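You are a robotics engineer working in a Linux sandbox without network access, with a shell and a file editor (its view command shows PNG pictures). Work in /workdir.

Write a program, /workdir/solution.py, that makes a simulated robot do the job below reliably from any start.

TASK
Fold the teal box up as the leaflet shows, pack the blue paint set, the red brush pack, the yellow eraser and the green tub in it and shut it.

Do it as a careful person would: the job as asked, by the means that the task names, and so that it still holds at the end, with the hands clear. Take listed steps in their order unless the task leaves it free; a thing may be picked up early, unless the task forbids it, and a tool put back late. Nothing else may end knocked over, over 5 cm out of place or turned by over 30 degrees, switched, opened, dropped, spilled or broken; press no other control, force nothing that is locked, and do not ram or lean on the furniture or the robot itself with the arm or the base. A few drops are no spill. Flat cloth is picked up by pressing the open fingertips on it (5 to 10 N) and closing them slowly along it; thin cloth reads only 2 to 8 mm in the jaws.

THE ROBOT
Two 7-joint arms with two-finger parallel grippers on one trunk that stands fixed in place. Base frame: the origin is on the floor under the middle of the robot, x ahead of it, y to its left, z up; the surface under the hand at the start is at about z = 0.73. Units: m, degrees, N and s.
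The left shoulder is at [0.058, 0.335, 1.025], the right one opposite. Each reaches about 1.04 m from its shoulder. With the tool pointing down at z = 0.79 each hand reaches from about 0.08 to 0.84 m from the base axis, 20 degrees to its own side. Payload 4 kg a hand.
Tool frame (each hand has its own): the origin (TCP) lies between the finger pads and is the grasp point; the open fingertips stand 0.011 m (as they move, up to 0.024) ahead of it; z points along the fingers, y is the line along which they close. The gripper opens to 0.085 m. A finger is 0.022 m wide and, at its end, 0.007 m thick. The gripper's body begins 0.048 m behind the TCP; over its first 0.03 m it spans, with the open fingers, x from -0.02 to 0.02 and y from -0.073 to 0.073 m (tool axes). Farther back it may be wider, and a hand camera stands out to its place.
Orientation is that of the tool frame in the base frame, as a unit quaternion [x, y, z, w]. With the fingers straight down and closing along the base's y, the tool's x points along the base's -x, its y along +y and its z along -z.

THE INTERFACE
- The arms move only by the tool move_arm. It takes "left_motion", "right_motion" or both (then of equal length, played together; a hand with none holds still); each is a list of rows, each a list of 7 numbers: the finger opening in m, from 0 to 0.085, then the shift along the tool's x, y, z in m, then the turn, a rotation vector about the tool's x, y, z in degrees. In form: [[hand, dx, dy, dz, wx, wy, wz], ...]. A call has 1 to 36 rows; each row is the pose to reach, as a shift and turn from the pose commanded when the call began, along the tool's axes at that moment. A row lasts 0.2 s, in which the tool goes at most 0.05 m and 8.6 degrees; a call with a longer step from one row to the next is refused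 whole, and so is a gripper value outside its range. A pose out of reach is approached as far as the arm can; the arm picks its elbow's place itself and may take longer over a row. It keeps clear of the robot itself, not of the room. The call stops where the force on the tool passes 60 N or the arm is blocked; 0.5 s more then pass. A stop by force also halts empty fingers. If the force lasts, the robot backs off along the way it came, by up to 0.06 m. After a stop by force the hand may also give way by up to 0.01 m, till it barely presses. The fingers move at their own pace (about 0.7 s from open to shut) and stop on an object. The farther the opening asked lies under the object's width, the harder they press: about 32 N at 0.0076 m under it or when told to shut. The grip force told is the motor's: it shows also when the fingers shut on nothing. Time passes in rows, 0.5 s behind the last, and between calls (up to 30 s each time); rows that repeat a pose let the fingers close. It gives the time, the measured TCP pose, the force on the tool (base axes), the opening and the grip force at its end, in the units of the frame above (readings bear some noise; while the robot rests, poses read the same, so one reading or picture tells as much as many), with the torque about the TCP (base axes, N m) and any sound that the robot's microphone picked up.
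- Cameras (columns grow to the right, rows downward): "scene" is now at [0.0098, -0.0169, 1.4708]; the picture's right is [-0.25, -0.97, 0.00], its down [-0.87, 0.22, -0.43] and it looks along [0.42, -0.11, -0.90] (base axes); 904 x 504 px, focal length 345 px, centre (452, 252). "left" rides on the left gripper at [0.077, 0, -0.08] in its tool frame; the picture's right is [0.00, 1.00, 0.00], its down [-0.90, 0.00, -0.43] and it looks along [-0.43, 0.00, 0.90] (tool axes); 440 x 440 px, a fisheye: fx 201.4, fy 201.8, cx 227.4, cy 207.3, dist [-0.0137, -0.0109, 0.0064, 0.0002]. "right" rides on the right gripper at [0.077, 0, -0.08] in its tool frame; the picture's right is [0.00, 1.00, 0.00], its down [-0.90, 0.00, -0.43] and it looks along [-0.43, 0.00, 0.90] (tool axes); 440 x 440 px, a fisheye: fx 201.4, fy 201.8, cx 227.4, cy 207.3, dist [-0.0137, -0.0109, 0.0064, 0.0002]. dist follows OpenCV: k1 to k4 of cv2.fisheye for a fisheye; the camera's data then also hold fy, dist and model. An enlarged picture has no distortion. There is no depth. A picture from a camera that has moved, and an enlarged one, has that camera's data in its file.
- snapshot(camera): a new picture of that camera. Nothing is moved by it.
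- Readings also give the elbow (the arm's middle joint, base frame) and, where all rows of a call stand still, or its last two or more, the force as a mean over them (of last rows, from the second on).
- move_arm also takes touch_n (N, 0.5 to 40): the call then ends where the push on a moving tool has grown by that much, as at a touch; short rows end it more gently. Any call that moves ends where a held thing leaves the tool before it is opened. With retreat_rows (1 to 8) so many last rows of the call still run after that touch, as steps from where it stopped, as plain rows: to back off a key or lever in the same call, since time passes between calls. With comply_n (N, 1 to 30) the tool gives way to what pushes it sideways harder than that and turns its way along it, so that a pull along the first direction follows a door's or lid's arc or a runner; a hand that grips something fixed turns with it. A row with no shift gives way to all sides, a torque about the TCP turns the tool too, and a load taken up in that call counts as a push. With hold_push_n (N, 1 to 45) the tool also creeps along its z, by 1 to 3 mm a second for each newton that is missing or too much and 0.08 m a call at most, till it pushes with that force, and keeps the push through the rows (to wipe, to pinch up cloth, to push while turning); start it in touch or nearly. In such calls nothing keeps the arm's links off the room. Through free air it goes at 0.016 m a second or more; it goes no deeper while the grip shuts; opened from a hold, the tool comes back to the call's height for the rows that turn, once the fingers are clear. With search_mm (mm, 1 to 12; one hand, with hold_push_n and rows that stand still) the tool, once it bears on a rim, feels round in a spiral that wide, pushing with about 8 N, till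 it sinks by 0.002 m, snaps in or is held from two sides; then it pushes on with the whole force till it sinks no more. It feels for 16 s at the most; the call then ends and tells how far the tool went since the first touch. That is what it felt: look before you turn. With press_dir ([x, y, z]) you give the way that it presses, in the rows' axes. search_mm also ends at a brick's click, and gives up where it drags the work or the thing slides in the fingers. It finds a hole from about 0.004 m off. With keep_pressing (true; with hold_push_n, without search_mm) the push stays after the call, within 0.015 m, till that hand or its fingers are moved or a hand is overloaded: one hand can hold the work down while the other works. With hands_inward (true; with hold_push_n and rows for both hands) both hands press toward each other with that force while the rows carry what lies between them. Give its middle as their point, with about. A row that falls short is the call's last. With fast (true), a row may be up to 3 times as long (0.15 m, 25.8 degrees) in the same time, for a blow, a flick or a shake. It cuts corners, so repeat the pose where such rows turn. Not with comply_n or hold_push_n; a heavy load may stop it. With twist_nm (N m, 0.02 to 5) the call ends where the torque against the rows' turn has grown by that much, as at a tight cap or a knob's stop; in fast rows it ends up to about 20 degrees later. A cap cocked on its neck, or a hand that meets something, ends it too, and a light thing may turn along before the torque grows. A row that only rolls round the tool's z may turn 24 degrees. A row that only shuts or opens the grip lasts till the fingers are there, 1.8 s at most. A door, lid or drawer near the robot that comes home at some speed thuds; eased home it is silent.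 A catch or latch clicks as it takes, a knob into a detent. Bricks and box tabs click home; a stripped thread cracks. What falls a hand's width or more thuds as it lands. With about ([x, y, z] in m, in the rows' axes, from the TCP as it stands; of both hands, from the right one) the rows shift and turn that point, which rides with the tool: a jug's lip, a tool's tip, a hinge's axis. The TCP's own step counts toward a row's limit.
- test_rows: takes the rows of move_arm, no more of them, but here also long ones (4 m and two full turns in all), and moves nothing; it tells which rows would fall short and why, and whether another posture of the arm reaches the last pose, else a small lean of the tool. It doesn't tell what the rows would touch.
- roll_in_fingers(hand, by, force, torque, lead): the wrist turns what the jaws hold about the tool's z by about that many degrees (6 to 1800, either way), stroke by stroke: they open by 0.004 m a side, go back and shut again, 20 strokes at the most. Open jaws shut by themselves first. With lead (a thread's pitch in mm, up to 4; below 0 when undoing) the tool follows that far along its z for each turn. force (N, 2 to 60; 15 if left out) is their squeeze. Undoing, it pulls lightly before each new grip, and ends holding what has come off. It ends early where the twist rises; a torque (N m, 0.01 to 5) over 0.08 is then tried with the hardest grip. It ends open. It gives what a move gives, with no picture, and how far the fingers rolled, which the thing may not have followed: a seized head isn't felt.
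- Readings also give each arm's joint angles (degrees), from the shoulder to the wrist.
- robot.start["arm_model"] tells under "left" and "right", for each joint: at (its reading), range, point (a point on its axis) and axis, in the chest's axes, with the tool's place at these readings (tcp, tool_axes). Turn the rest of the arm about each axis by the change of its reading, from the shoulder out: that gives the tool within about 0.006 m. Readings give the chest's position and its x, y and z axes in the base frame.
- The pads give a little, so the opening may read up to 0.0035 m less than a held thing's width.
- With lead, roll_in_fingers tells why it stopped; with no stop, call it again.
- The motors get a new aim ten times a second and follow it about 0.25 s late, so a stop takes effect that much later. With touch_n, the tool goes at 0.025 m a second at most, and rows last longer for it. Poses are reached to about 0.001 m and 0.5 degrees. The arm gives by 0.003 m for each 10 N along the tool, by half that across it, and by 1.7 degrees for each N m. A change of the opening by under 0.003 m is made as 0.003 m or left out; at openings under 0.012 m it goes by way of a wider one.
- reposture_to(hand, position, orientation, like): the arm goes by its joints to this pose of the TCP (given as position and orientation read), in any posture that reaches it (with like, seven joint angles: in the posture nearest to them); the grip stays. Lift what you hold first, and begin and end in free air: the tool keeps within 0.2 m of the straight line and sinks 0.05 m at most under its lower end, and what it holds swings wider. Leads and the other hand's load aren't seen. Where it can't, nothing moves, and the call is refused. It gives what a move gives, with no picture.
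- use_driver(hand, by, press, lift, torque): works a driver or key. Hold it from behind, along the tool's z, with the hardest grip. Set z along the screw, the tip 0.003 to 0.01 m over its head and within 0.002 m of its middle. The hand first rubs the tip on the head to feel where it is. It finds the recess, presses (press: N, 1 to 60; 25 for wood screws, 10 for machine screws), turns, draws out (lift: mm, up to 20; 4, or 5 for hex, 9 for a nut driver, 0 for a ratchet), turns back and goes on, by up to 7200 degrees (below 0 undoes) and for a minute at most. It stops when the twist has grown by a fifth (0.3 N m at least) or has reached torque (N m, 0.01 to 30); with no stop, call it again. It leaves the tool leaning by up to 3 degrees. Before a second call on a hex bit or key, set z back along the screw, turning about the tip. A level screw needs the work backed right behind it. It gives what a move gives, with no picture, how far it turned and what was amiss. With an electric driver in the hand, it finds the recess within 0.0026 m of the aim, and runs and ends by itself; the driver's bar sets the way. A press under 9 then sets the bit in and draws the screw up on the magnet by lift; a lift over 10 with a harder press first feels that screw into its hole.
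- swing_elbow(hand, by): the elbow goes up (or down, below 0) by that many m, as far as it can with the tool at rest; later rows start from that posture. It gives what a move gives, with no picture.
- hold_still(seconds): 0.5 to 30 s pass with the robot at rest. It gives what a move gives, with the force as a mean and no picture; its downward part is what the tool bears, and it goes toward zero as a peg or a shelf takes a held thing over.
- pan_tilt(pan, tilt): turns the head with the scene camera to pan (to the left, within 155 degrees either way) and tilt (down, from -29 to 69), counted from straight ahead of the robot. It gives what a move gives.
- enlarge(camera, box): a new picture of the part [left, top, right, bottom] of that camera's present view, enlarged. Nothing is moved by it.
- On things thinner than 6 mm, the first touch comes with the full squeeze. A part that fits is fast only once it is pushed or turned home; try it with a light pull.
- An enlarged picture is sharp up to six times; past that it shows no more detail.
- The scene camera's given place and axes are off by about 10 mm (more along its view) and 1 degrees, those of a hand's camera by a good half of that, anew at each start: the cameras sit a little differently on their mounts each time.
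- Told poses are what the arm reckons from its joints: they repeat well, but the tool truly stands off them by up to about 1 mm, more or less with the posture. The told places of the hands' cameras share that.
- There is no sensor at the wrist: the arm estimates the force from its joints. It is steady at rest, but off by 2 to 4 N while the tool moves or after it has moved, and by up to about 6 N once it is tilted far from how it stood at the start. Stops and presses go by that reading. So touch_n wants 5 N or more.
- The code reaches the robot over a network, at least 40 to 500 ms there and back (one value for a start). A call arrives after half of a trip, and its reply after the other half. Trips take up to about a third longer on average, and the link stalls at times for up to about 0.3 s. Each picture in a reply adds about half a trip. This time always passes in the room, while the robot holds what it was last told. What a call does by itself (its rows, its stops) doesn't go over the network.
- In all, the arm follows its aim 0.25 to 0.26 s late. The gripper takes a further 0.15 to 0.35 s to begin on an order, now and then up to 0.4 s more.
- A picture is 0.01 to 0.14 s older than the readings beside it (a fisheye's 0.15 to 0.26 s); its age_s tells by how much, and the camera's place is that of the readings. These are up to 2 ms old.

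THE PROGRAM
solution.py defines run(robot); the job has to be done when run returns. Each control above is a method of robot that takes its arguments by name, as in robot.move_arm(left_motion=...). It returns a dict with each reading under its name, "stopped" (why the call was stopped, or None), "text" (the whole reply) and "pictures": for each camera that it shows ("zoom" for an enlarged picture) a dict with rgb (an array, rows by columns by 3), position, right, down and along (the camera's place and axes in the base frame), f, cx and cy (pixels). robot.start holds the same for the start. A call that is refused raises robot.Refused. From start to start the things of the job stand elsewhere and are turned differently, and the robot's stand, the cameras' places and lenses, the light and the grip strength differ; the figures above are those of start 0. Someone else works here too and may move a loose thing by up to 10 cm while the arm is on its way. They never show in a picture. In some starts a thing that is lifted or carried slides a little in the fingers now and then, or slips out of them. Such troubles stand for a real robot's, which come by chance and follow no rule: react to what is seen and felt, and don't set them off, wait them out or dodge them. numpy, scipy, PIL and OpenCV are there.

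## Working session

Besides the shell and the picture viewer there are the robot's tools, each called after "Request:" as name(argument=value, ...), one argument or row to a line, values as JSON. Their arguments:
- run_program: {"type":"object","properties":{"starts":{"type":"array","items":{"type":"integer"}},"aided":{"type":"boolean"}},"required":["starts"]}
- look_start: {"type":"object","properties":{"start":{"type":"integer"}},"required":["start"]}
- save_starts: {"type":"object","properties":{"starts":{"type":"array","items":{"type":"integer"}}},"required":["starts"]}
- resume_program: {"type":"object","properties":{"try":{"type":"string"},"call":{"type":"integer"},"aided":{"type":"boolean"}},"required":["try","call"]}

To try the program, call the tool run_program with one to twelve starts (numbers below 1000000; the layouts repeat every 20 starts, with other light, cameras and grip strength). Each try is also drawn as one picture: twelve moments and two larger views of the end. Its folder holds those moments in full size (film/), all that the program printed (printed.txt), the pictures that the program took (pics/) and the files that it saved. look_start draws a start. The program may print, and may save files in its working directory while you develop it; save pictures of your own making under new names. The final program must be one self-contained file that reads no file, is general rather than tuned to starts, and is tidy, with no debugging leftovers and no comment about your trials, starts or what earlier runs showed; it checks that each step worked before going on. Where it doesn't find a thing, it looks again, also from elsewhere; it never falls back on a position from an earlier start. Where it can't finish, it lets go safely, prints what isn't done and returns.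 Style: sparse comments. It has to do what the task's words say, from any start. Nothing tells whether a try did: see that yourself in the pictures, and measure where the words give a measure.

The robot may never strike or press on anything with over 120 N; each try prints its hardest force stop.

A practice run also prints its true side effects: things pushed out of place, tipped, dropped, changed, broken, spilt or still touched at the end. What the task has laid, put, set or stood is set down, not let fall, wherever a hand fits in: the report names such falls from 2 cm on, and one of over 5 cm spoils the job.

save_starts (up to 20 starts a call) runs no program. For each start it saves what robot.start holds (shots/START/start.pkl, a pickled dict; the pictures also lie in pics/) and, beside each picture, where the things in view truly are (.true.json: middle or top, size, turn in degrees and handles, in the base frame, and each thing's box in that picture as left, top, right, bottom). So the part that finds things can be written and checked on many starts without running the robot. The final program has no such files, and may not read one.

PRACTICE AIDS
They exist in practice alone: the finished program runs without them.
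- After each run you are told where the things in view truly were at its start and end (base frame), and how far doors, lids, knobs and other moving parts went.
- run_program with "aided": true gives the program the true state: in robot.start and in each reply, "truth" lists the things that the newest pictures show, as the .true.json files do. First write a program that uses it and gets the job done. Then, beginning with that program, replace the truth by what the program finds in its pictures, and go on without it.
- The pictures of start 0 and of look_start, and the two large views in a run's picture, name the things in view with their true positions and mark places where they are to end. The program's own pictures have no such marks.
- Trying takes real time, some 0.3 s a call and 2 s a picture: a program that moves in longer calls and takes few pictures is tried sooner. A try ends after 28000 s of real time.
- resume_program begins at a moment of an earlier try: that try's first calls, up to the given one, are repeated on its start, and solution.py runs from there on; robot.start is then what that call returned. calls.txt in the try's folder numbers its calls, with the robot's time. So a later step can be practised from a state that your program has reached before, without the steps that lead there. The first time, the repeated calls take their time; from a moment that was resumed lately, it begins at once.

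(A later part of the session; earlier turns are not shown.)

View /workdir/tmp/a.png

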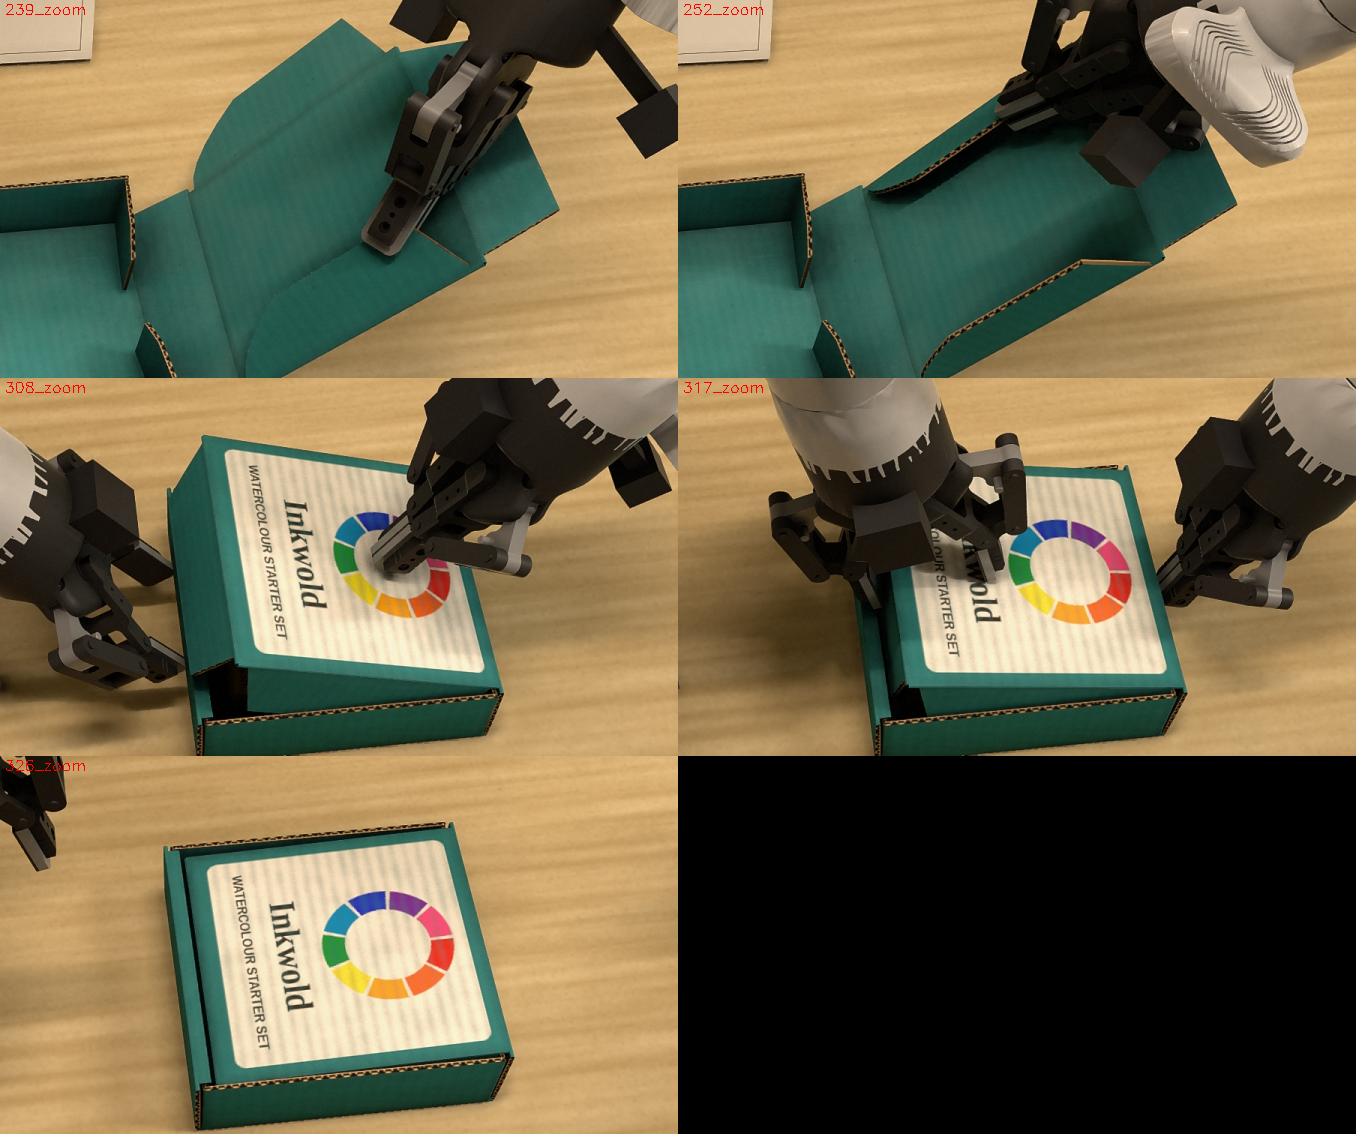

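```bash
cd /workdir
cat dev/fake.py dev/arm.py dev/lay.py; python3 dev/lay.py
```

```text
"""Kinematic dry run: python3 dev/fake.py [start] [xc yc]"""
import sys, json, glob, pickle, runpy, os, copy, traceback, numpy as np
from scipy.spatial.transform import Rotation as Rot
from scipy.spatial import cKDTree
sys.path.insert(0, '/workdir/dev'); from arm import Arm
NAMES = 'right side,left side,right front ear,left front ear,right back ear,left back ear,front wall,wall top,inner wall,back wall,lid,lid flap,right lid wing,left lid wing'.split(',')
def box(x, y, z, n=5):
    g = np.stack(np.meshgrid(*[np.linspace(a, b, max(2, int(abs(b - a) / 9) + 1)) for a, b in (x, y, z)]), -1).reshape(-1, 3); return g
def cloud(w):
    w = w * 500; t = 24 - 13 * (w / 42.5) ** 2
    P = [box((-19, 19), (-40, 40), (-100, -48)), box((-52, -29), (-17, 17), (-118, -82)), box((64, 97), (-14, 14), (-112, -81)), box((35, 78), (-45, 45), (-162, -134))]
    a = np.linspace(0, 6.28, 20)
    P += [np.c_[39 * np.cos(a), 39 * np.sin(a), 0 * a + z] for z in range(-350, -95, 12)]
    for s in (-1, 1):
        P += [box((-11, 11), (s * w, s * (w + 12)), (t - 37, t))]
        for k in np.linspace(0, 1, 6):
            P += [box((-17, 17), (s * ((w + 25) * (1 - k) + (61 + w / 5) * k),) * 2, ((t - 49) * (1 - k) + (-62 - w / 2) * k,) * 2)]
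    return np.vstack(P) / 1000
class Fake:
    class Refused(Exception): pass
    def __init__(s, n, at=None):
        s.start = pickle.load(open(f'/workdir/shots/{n}/start.pkl', 'rb'))
        T = json.load(open(glob.glob(f'/workdir/shots/{n}/pics/*scene*.true.json')[0]))['things']
        T = [t for t in T if 'now' not in t] + [{'name': 'teal box ' + k, 'now': 70.0} for k in NAMES]
        if at:
            b = [t for t in T if t['name'] == 'teal box'][0]; b['centre'][:2] = at[:2]; b['yaw'] = -180 + (at[2] if len(at) > 2 else 0)
        s.start['truth'] = T; s.st = dict(s.start); s.t = 0; s.n = 0; s.seen = set()
        s.arm = {h: Arm(s.start, h) for h in ('left', 'right')}
        s.q = {h: np.array(s.start[h + '_joint angles']) for h in s.arm}
        s.P = {h: (np.array(s.start[h + '_position']), Rot.from_quat(s.start[h + '_orientation']).as_matrix(), 0.085) for h in s.arm}
    def warn(s, kind, msg):
        where = '>'.join('%s:%d' % (f.name, f.lineno) for f in traceback.extract_stack() if 'solution' in f.filename and f.name not in ('go', 'jump'))
        if (kind, where) not in s.seen: s.seen.add((kind, where)); print('call', s.n, kind, msg, where)
    def check(s, hs):
        for h in hs:
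            p, R, w = s.P[h]; s.q[h], e = s.arm[h].ik(p, R, s.q[h])
            if e > 0.002: s.warn('reach ' + h, '%.3f q%s' % (e, np.round(s.q[h]).tolist()))
        C = {h: cloud(s.P[h][2]) @ s.P[h][1].T + s.P[h][0] for h in s.P}
        d = cKDTree(C['left']).query(C['right'])[0].min()
        if d < 0.015: s.warn('hands', '%.0f mm' % (d * 1000))
    def reply(s):
        s.n += 1; r = dict(s.st); r.update(clock=s.t, stopped=None, text='', pictures={})
        for h, (p, R, w) in s.P.items():
            r[h + '_position'] = p.tolist(); r[h + '_orientation'] = Rot.from_matrix(R).as_quat().tolist(); r[h + '_grip_width'] = w; r[h + '_joint angles'] = s.q[h].tolist()
        return r
    def move_arm(s, left_motion=None, right_motion=None, **kw):
        M = {h: np.array(m) for h, m in (('left', left_motion), ('right', right_motion)) if m is not None}; P0 = dict(s.P)
        n = len(next(iter(M.values()))); assert 1 <= n <= 36 and all(len(m) == n for m in M.values())
        for i in range(n):
            for h, m in M.items():
                p, R, _ = P0[h]; p2, R2 = p + R @ m[i, 1:4], R @ Rot.from_rotvec(m[i, 4:], degrees=True).as_matrix()
                rv = Rot.from_matrix(s.P[h][1].T @ R2).as_rotvec(degrees=True)
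                assert np.linalg.norm(p2 - s.P[h][0]) < 0.0501 and (np.linalg.norm(rv) < 8.6 or np.linalg.norm(rv[:2]) < 1e-3 and abs(rv[2]) < 24) and 0 <= m[i, 0] <= 0.085
                s.P[h] = (p2, R2, m[i, 0])
            if i % 2 == (n - 1) % 2: s.check(M)
        s.t += n * 0.2 + 0.8; return s.reply()
    def reposture_to(s, hand, position, orientation, like=None):
        s.P[hand] = (np.array(position), Rot.from_quat(orientation).as_matrix(), s.P[hand][2])
        if like is not None: s.q[hand] = np.array(like)
        s.check([hand]); s.t += 4; return s.reply()
    def hold_still(s, seconds): s.t += seconds; return s.reply()
    def pan_tilt(s, pan, tilt): return s.reply()
    def snapshot(s, camera): return {'pictures': {camera: s.start['pictures'][camera]}, 'text': ''}
    def enlarge(s, camera, box): return {'pictures': {'zoom': s.start['pictures']['scene']}, 'text': ''}
if __name__ == '__main__':
    os.makedirs('/workdir/tmp/dry', exist_ok=True); os.chdir('/workdir/tmp/dry'); open('log.txt', 'w')
    f = Fake(int(sys.argv[1]) if len(sys.argv) > 1 else 19, [float(v) for v in sys.argv[2:]] or [0.42, -0.17])
    if os.environ.get('RES'):
        for h, sg in (('left', 1), ('right', -1)):
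            R = np.array([[0, sg, 0], [sg, 0, 0], [0, 0, -1.]])
            r = f.reposture_to(h, [0.45, -0.15 + 0.15 * sg, 0.85], Rot.from_matrix(R).as_quat(), [0, 40, 0, 90, 0, 60, -100])
        r['truth'] = f.start['truth']; r['pictures'] = f.start['pictures']; f.start = r
    runpy.run_path('/workdir/solution.py')['run'](f); print('dry ok: %d calls, %.0f s' % (f.n, f.t))
import numpy as np, pickle
from scipy.spatial.transform import Rotation as Rot
class Arm:
    def __init__(s, start, hand):
        m=start['arm_model'][hand]; s.at=np.array(m['at']); s.rng=np.array(m['range'])
        s.pt=np.array(m['point']); s.ax=np.array(m['axis']); s.ax/=np.linalg.norm(s.ax,axis=1)[:,None]
        s.tcp=np.array(m['tcp']); s.R0=np.array(m['tool_axes']).T
        s.c=np.array(start['chest position'])
    def fk(s,q):
        R=np.eye(3); t=s.c.copy(); P=[];A=[]
        for i in range(7):
            P.append(R@s.pt[i]+t); A.append(R@s.ax[i])
            r=Rot.from_rotvec(s.ax[i]*np.radians(q[i]-s.at[i])).as_matrix()
            t=t+R@(s.pt[i]-r@s.pt[i]); R=R@r
        return R@s.tcp+t, R@s.R0, np.array(P), np.array(A)
    def ik(s,p,R,q,n=60):
        q=np.array(q,float)
        for _ in range(n):
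            pp,RR,P,A=s.fk(q)
            e=np.r_[p-pp,0.3*Rot.from_matrix(R@RR.T).as_rotvec()]
            if np.linalg.norm(e)<1e-4: break
            J=np.vstack([np.cross(A,pp-P).T,0.3*A.T])
            d=np.degrees(J.T@np.linalg.solve(J@J.T+1e-4*np.eye(6),e))
            d*=min(1,15/np.abs(d).max())
            q=np.clip(q+d,s.rng[:,0]+2,s.rng[:,1]-2)
        return q,np.linalg.norm(e)
import json,pickle,numpy as np,cv2,glob
tiles=[]
for s in range(20):
    st=pickle.load(open(f'shots/{s}/start.pkl','rb'))
    T={t['name']:t for t in json.load(open(glob.glob(f'shots/{s}/pics/*scene*.true.json')[0]))['things']}
    b=T['teal box']; g=T.get('starter goods board',{'centre':[0,0],'yaw':0})
    print(s,b['centre'][:2],(b['yaw']+360)%360-180,g['centre'][:2],g['yaw'],end=' | ' if s%2==0 else '\n')
    c=st['pictures']['scene']
    ys,xs=np.meshgrid(np.linspace(.6,-.75,360),np.linspace(.95,.1,227))
    P=np.dstack([xs,ys,np.full_like(xs,.73)])-c['position']
    z=P@c['along']
    im=cv2.remap(c['rgb'][...,::-1].copy(),(P@c['right']/z*c['f']+c['cx']).astype('f'),(P@c['down']/z*c['f']+c['cy']).astype('f'),cv2.INTER_LINEAR)
    for x in (.3,.5,.7):
        for y in (-.4,-.2,0,.2,.4): cv2.circle(im,(int((.6-y)/1.35*360),int((.95-x)/.85*227)),1,(0,0,255),-1)
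    cv2.putText(im,str(s),(4,16),0,.6,(0,0,255),2); tiles.append(im)
cv2.imwrite('tmp/a.png',np.vstack([np.hstack(tiles[i:i+4]) for i in range(0,20,4)]))
0 [0.525, -0.21] -33.0 [0.662, 0.205] -10.0 | 1 [0.472, -0.249] -38.0 [0.428, 0.202] 36.0
2 [0.481, -0.108] 9.0 [0.53, 0.211] -108.0 | 3 [0.49, -0.135] -18.0 [0.561, 0.233] -150.0
4 [0.392, -0.167] -10.0 [0.411, 0.249] -42.0 | 5 [0.39, -0.053] -8.0 [0.521, 0.301] -140.0
6 [0.444, -0.288] -23.0 [0.419, 0.17] -150.0 | 7 [0.497, -0.15] 9.0 [0.561, 0.247] -163.0
8 [0.465, -0.171] -16.0 [0, 0] 0 | 9 [0.501, -0.201] -37.0 [0.537, 0.165] 68.0
10 [0.537, -0.136] 24.0 [0.544, 0.247] 142.0 | 11 [0.552, -0.187] -38.0 [0.654, 0.184] 77.0
12 [0.511, -0.265] 24.0 [0.473, 0.211] 3.0 | 13 [0.443, -0.16] -10.0 [0.534, 0.178] 180.0
14 [0.559, -0.168] 8.0 [0.644, 0.189] -76.0 | 15 [0.504, -0.079] -5.0 [0.438, 0.25] 144.0
16 [0.35, -0.144] 24.0 [0.452, 0.193] -109.0 | 17 [0.498, -0.18] 25.0 [0.503, 0.244] -22.0
18 [0.564, -0.194] -37.0 [0.595, 0.25] 60.0 | 19 [0.52, -0.163] 1.0 [0.583, 0.25] -56.0
```

View /workdir/tmp/a.png

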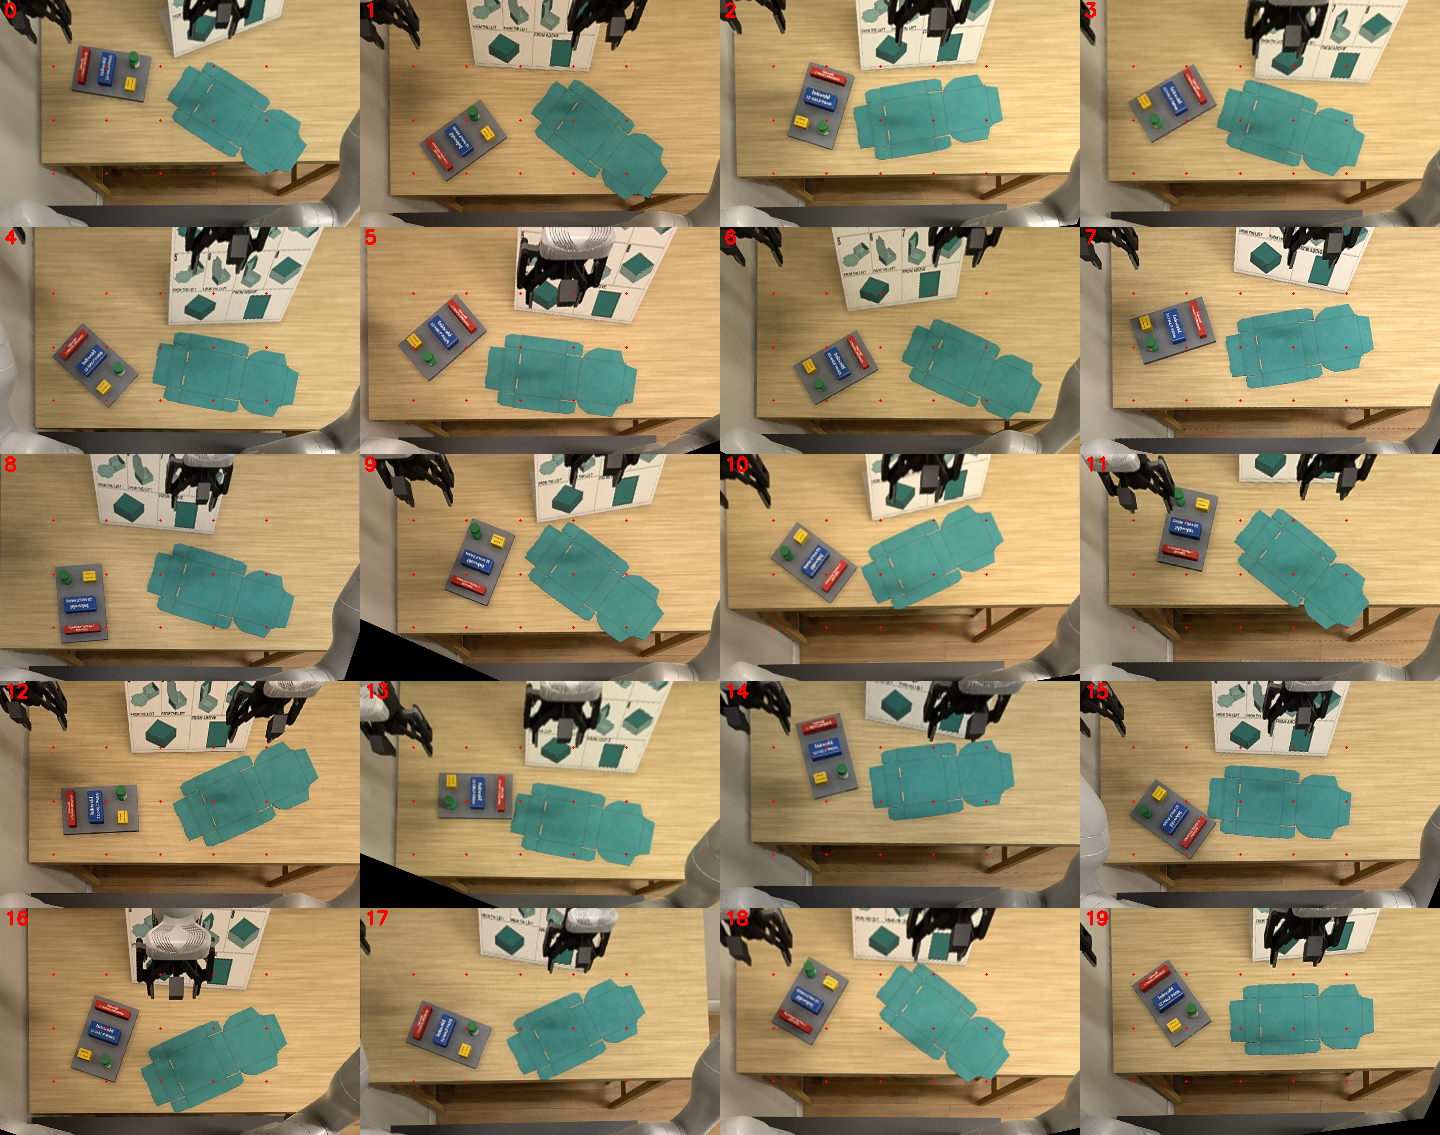

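```bash
cd /workdir && head -5 runs/028_start1/calls.txt | cut -c1-400; grep -h "joint angles" runs/039_start1/log.txt; python3 - <<'E'
import pickle,json,glob,numpy as np
for s in range(20):
    st=pickle.load(open(f'shots/{s}/start.pkl','rb'))
    T={t['name']:t for t in json.load(open(glob.glob(f'shots/{s}/pics/*scene*.true.json')[0]))['things']}
    l=T.get('starter box leaflet',{})
    print(s,np.round(st['left_position'],2),np.round(st['right_position'],2),np.round(st['left_joint angles']).astype(int).tolist(),np.round(st['right_joint angles']).astype(int).tolist(),st['head pan, tilt'],l.get('centre'),l.get('yaw'))
print(l); print(st['arm_model']['left']['range'],st['arm_model']['right']['range'])
E
```

```text
1 2.4 s move_arm
2 16.6 s reposture_to
3 32.8 s reposture_to
4 34.2 s move_arm
5 35.5 s move_arm
left_joint angles: [42.4, 36.0, 8.4, 90.6, -6.1, 54.0, -120.8]
right_joint angles: [-16.5, 45.2, -17.4, 116.7, -33.0, 24.5, -55.9]
['stopped', 'text', 'clock', 'left_position', 'left_orientation', 'left_wrist_force', 'left_mean force', 'left_torque', 'left_grip_width', 'left_grasp_force', 'left_joint angles', 'left_elbow', 'right_position', 'right_orientation', 'right_wrist_force', 'right_mean force', 'right_torque', 'right_grip_width', 'right_grasp_force', 'right_joint angles', 'right_elbow', 'chest position', 'chest axes', 'head pan, tilt', 'hardest press of base, trunk or arm so far', 'stops so far', 'truth', 'pictures']
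0 [0.54 0.29 0.98] [ 0.53 -0.12  1.  ] [-20, 33, -41, 82, 22, 73, 157] [5, 34, -34, 74, 19, 77, 141] [-14.4, 64.4] None None
1 [0.55 0.3  0.97] [ 0.51 -0.19  1.01] [-17, 33, -34, 82, 19, 71, 160] [-13, 33, -51, 82, 26, 77, 140] [-6.9, 60.0] None None
2 [0.48 0.25 1.05] [ 0.45 -0.09  1.05] [-9, 19, -26, 85, 8, 78, 162] [17, 23, -23, 79, 9, 80, 140] [8.0, 57.3] None None
3 [0.5  0.37 1.03] [ 0.45 -0.09  1.04] [19, 20, 34, 87, -12, 76, -163] [15, 23, -26, 80, 10, 79, 140] [11.9, 58.1] None None
4 [0.61 0.41 0.98] [ 0.45 -0.1   1.06] [17, 42, 52, 70, -32, 82, -149] [15, 21, -23, 79, 8, 82, 142] [15.3, 60.1] [0.669, -0.229, 0.863] -88.0
5 [0.51 0.49 1.  ] [ 0.37 -0.04  1.06] [8, 30, 46, 83, -21, 77, -141] [38, 17, -7, 85, 2, 78, 135] [20.7, 61.6] None None
6 [0.53 0.29 1.01] [ 0.51 -0.19  1.03] [-23, 31, -46, 81, 22, 77, 156] [-12, 31, -50, 78, 23, 81, 143] [-25.5, 64.8] [0.763, -0.068, 0.863] -82.0
7 [0.55 0.3  0.99] [ 0.52 -0.16  1.02] [-23, 34, -45, 80, 24, 76, 157] [-3, 30, -38, 77, 19, 79, 145] [5.1, 56.4] None None
8 [0.53 0.4  1.04] [ 0.54 -0.09  0.96] [12, 25, 33, 79, -14, 80, -159] [11, 37, -29, 74, 18, 73, 140] [10.4, 61.0] [0.772, -0.01, 0.863] -95.0
9 [0.5  0.21 1.01] [ 0.52 -0.17  1.03] [-12, 27, -41, 85, 18, 74, 149] [-4, 30, -39, 77, 18, 80, 145] [-23.9, 52.2] None None
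10 [0.46 0.3  1.06] [ 0.45 -0.07  1.07] [-42, 26, -71, 88, 25, 83, 150] [22, 24, -18, 73, 7, 84, 141] [9.1, 56.0] None None
11 [0.5  0.21 0.99] [ 0.5  -0.2   1.02] [-5, 26, -30, 88, 14, 70, 153] [-17, 32, -54, 82, 26, 79, 142] [-6.0, 53.1] None None
12 [0.56 0.29 0.96] [ 0.49 -0.23  1.  ] [-20, 36, -43, 81, 25, 72, 154] [-22, 31, -57, 88, 27, 76, 142] [-0.1, 57.8] None None
13 [0.47 0.27 1.  ] [ 0.45 -0.09  1.06] [-12, 20, -28, 94, 10, 69, 162] [15, 23, -25, 78, 10, 81, 140] [-21.5, 48.9] None None
14 [0.48 0.26 1.02] [ 0.43 -0.16  1.06] [-7, 19, -22, 90, 7, 73, 163] [-7, 19, -44, 86, 13, 80, 143] [2.7, 51.5] None None
15 [0.54 0.35 0.98] [ 0.53 -0.13  0.98] [37, 40, 71, 88, -38, 80, -144] [4, 34, -34, 77, 19, 74, 142] [7.1, 59.6] [0.779, -0.127, 0.863] -93.0
16 [0.48 0.4  1.07] [ 0.37 -0.05  1.04] [24, 19, 49, 84, -15, 83, -156] [35, 17, -10, 89, 3, 75, 135] [-18.9, 64.5] None None
17 [0.57 0.42 0.99] [ 0.52 -0.15  0.98] [24, 42, 65, 77, -37, 83, -141] [2, 32, -33, 80, 18, 73, 144] [1.1, 57.5] None None
18 [0.48 0.26 1.02] [ 0.44 -0.12  1.07] [-11, 20, -28, 90, 9, 72, 162] [9, 20, -28, 80, 9, 82, 143] [12.1, 55.5] None None
19 [0.49 0.4  1.01] [ 0.44 -0.12  1.05] [14, 20, 32, 91, -11, 72, -160] [3, 22, -36, 84, 13, 78, 140] [7.5, 55.0] None None
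{}
[[-175.0, 175.0], [-126.0, 126.0], [-175.0, 175.0], [2.0, 145.0], [-175.0, 175.0], [-117.0, 117.0], [-175.0, 175.0]] [[-175.0, 175.0], [-126.0, 126.0], [-175.0, 175.0], [2.0, 145.0], [-175.0, 175.0], [-117.0, 117.0], [-175.0, 175.0]]
```

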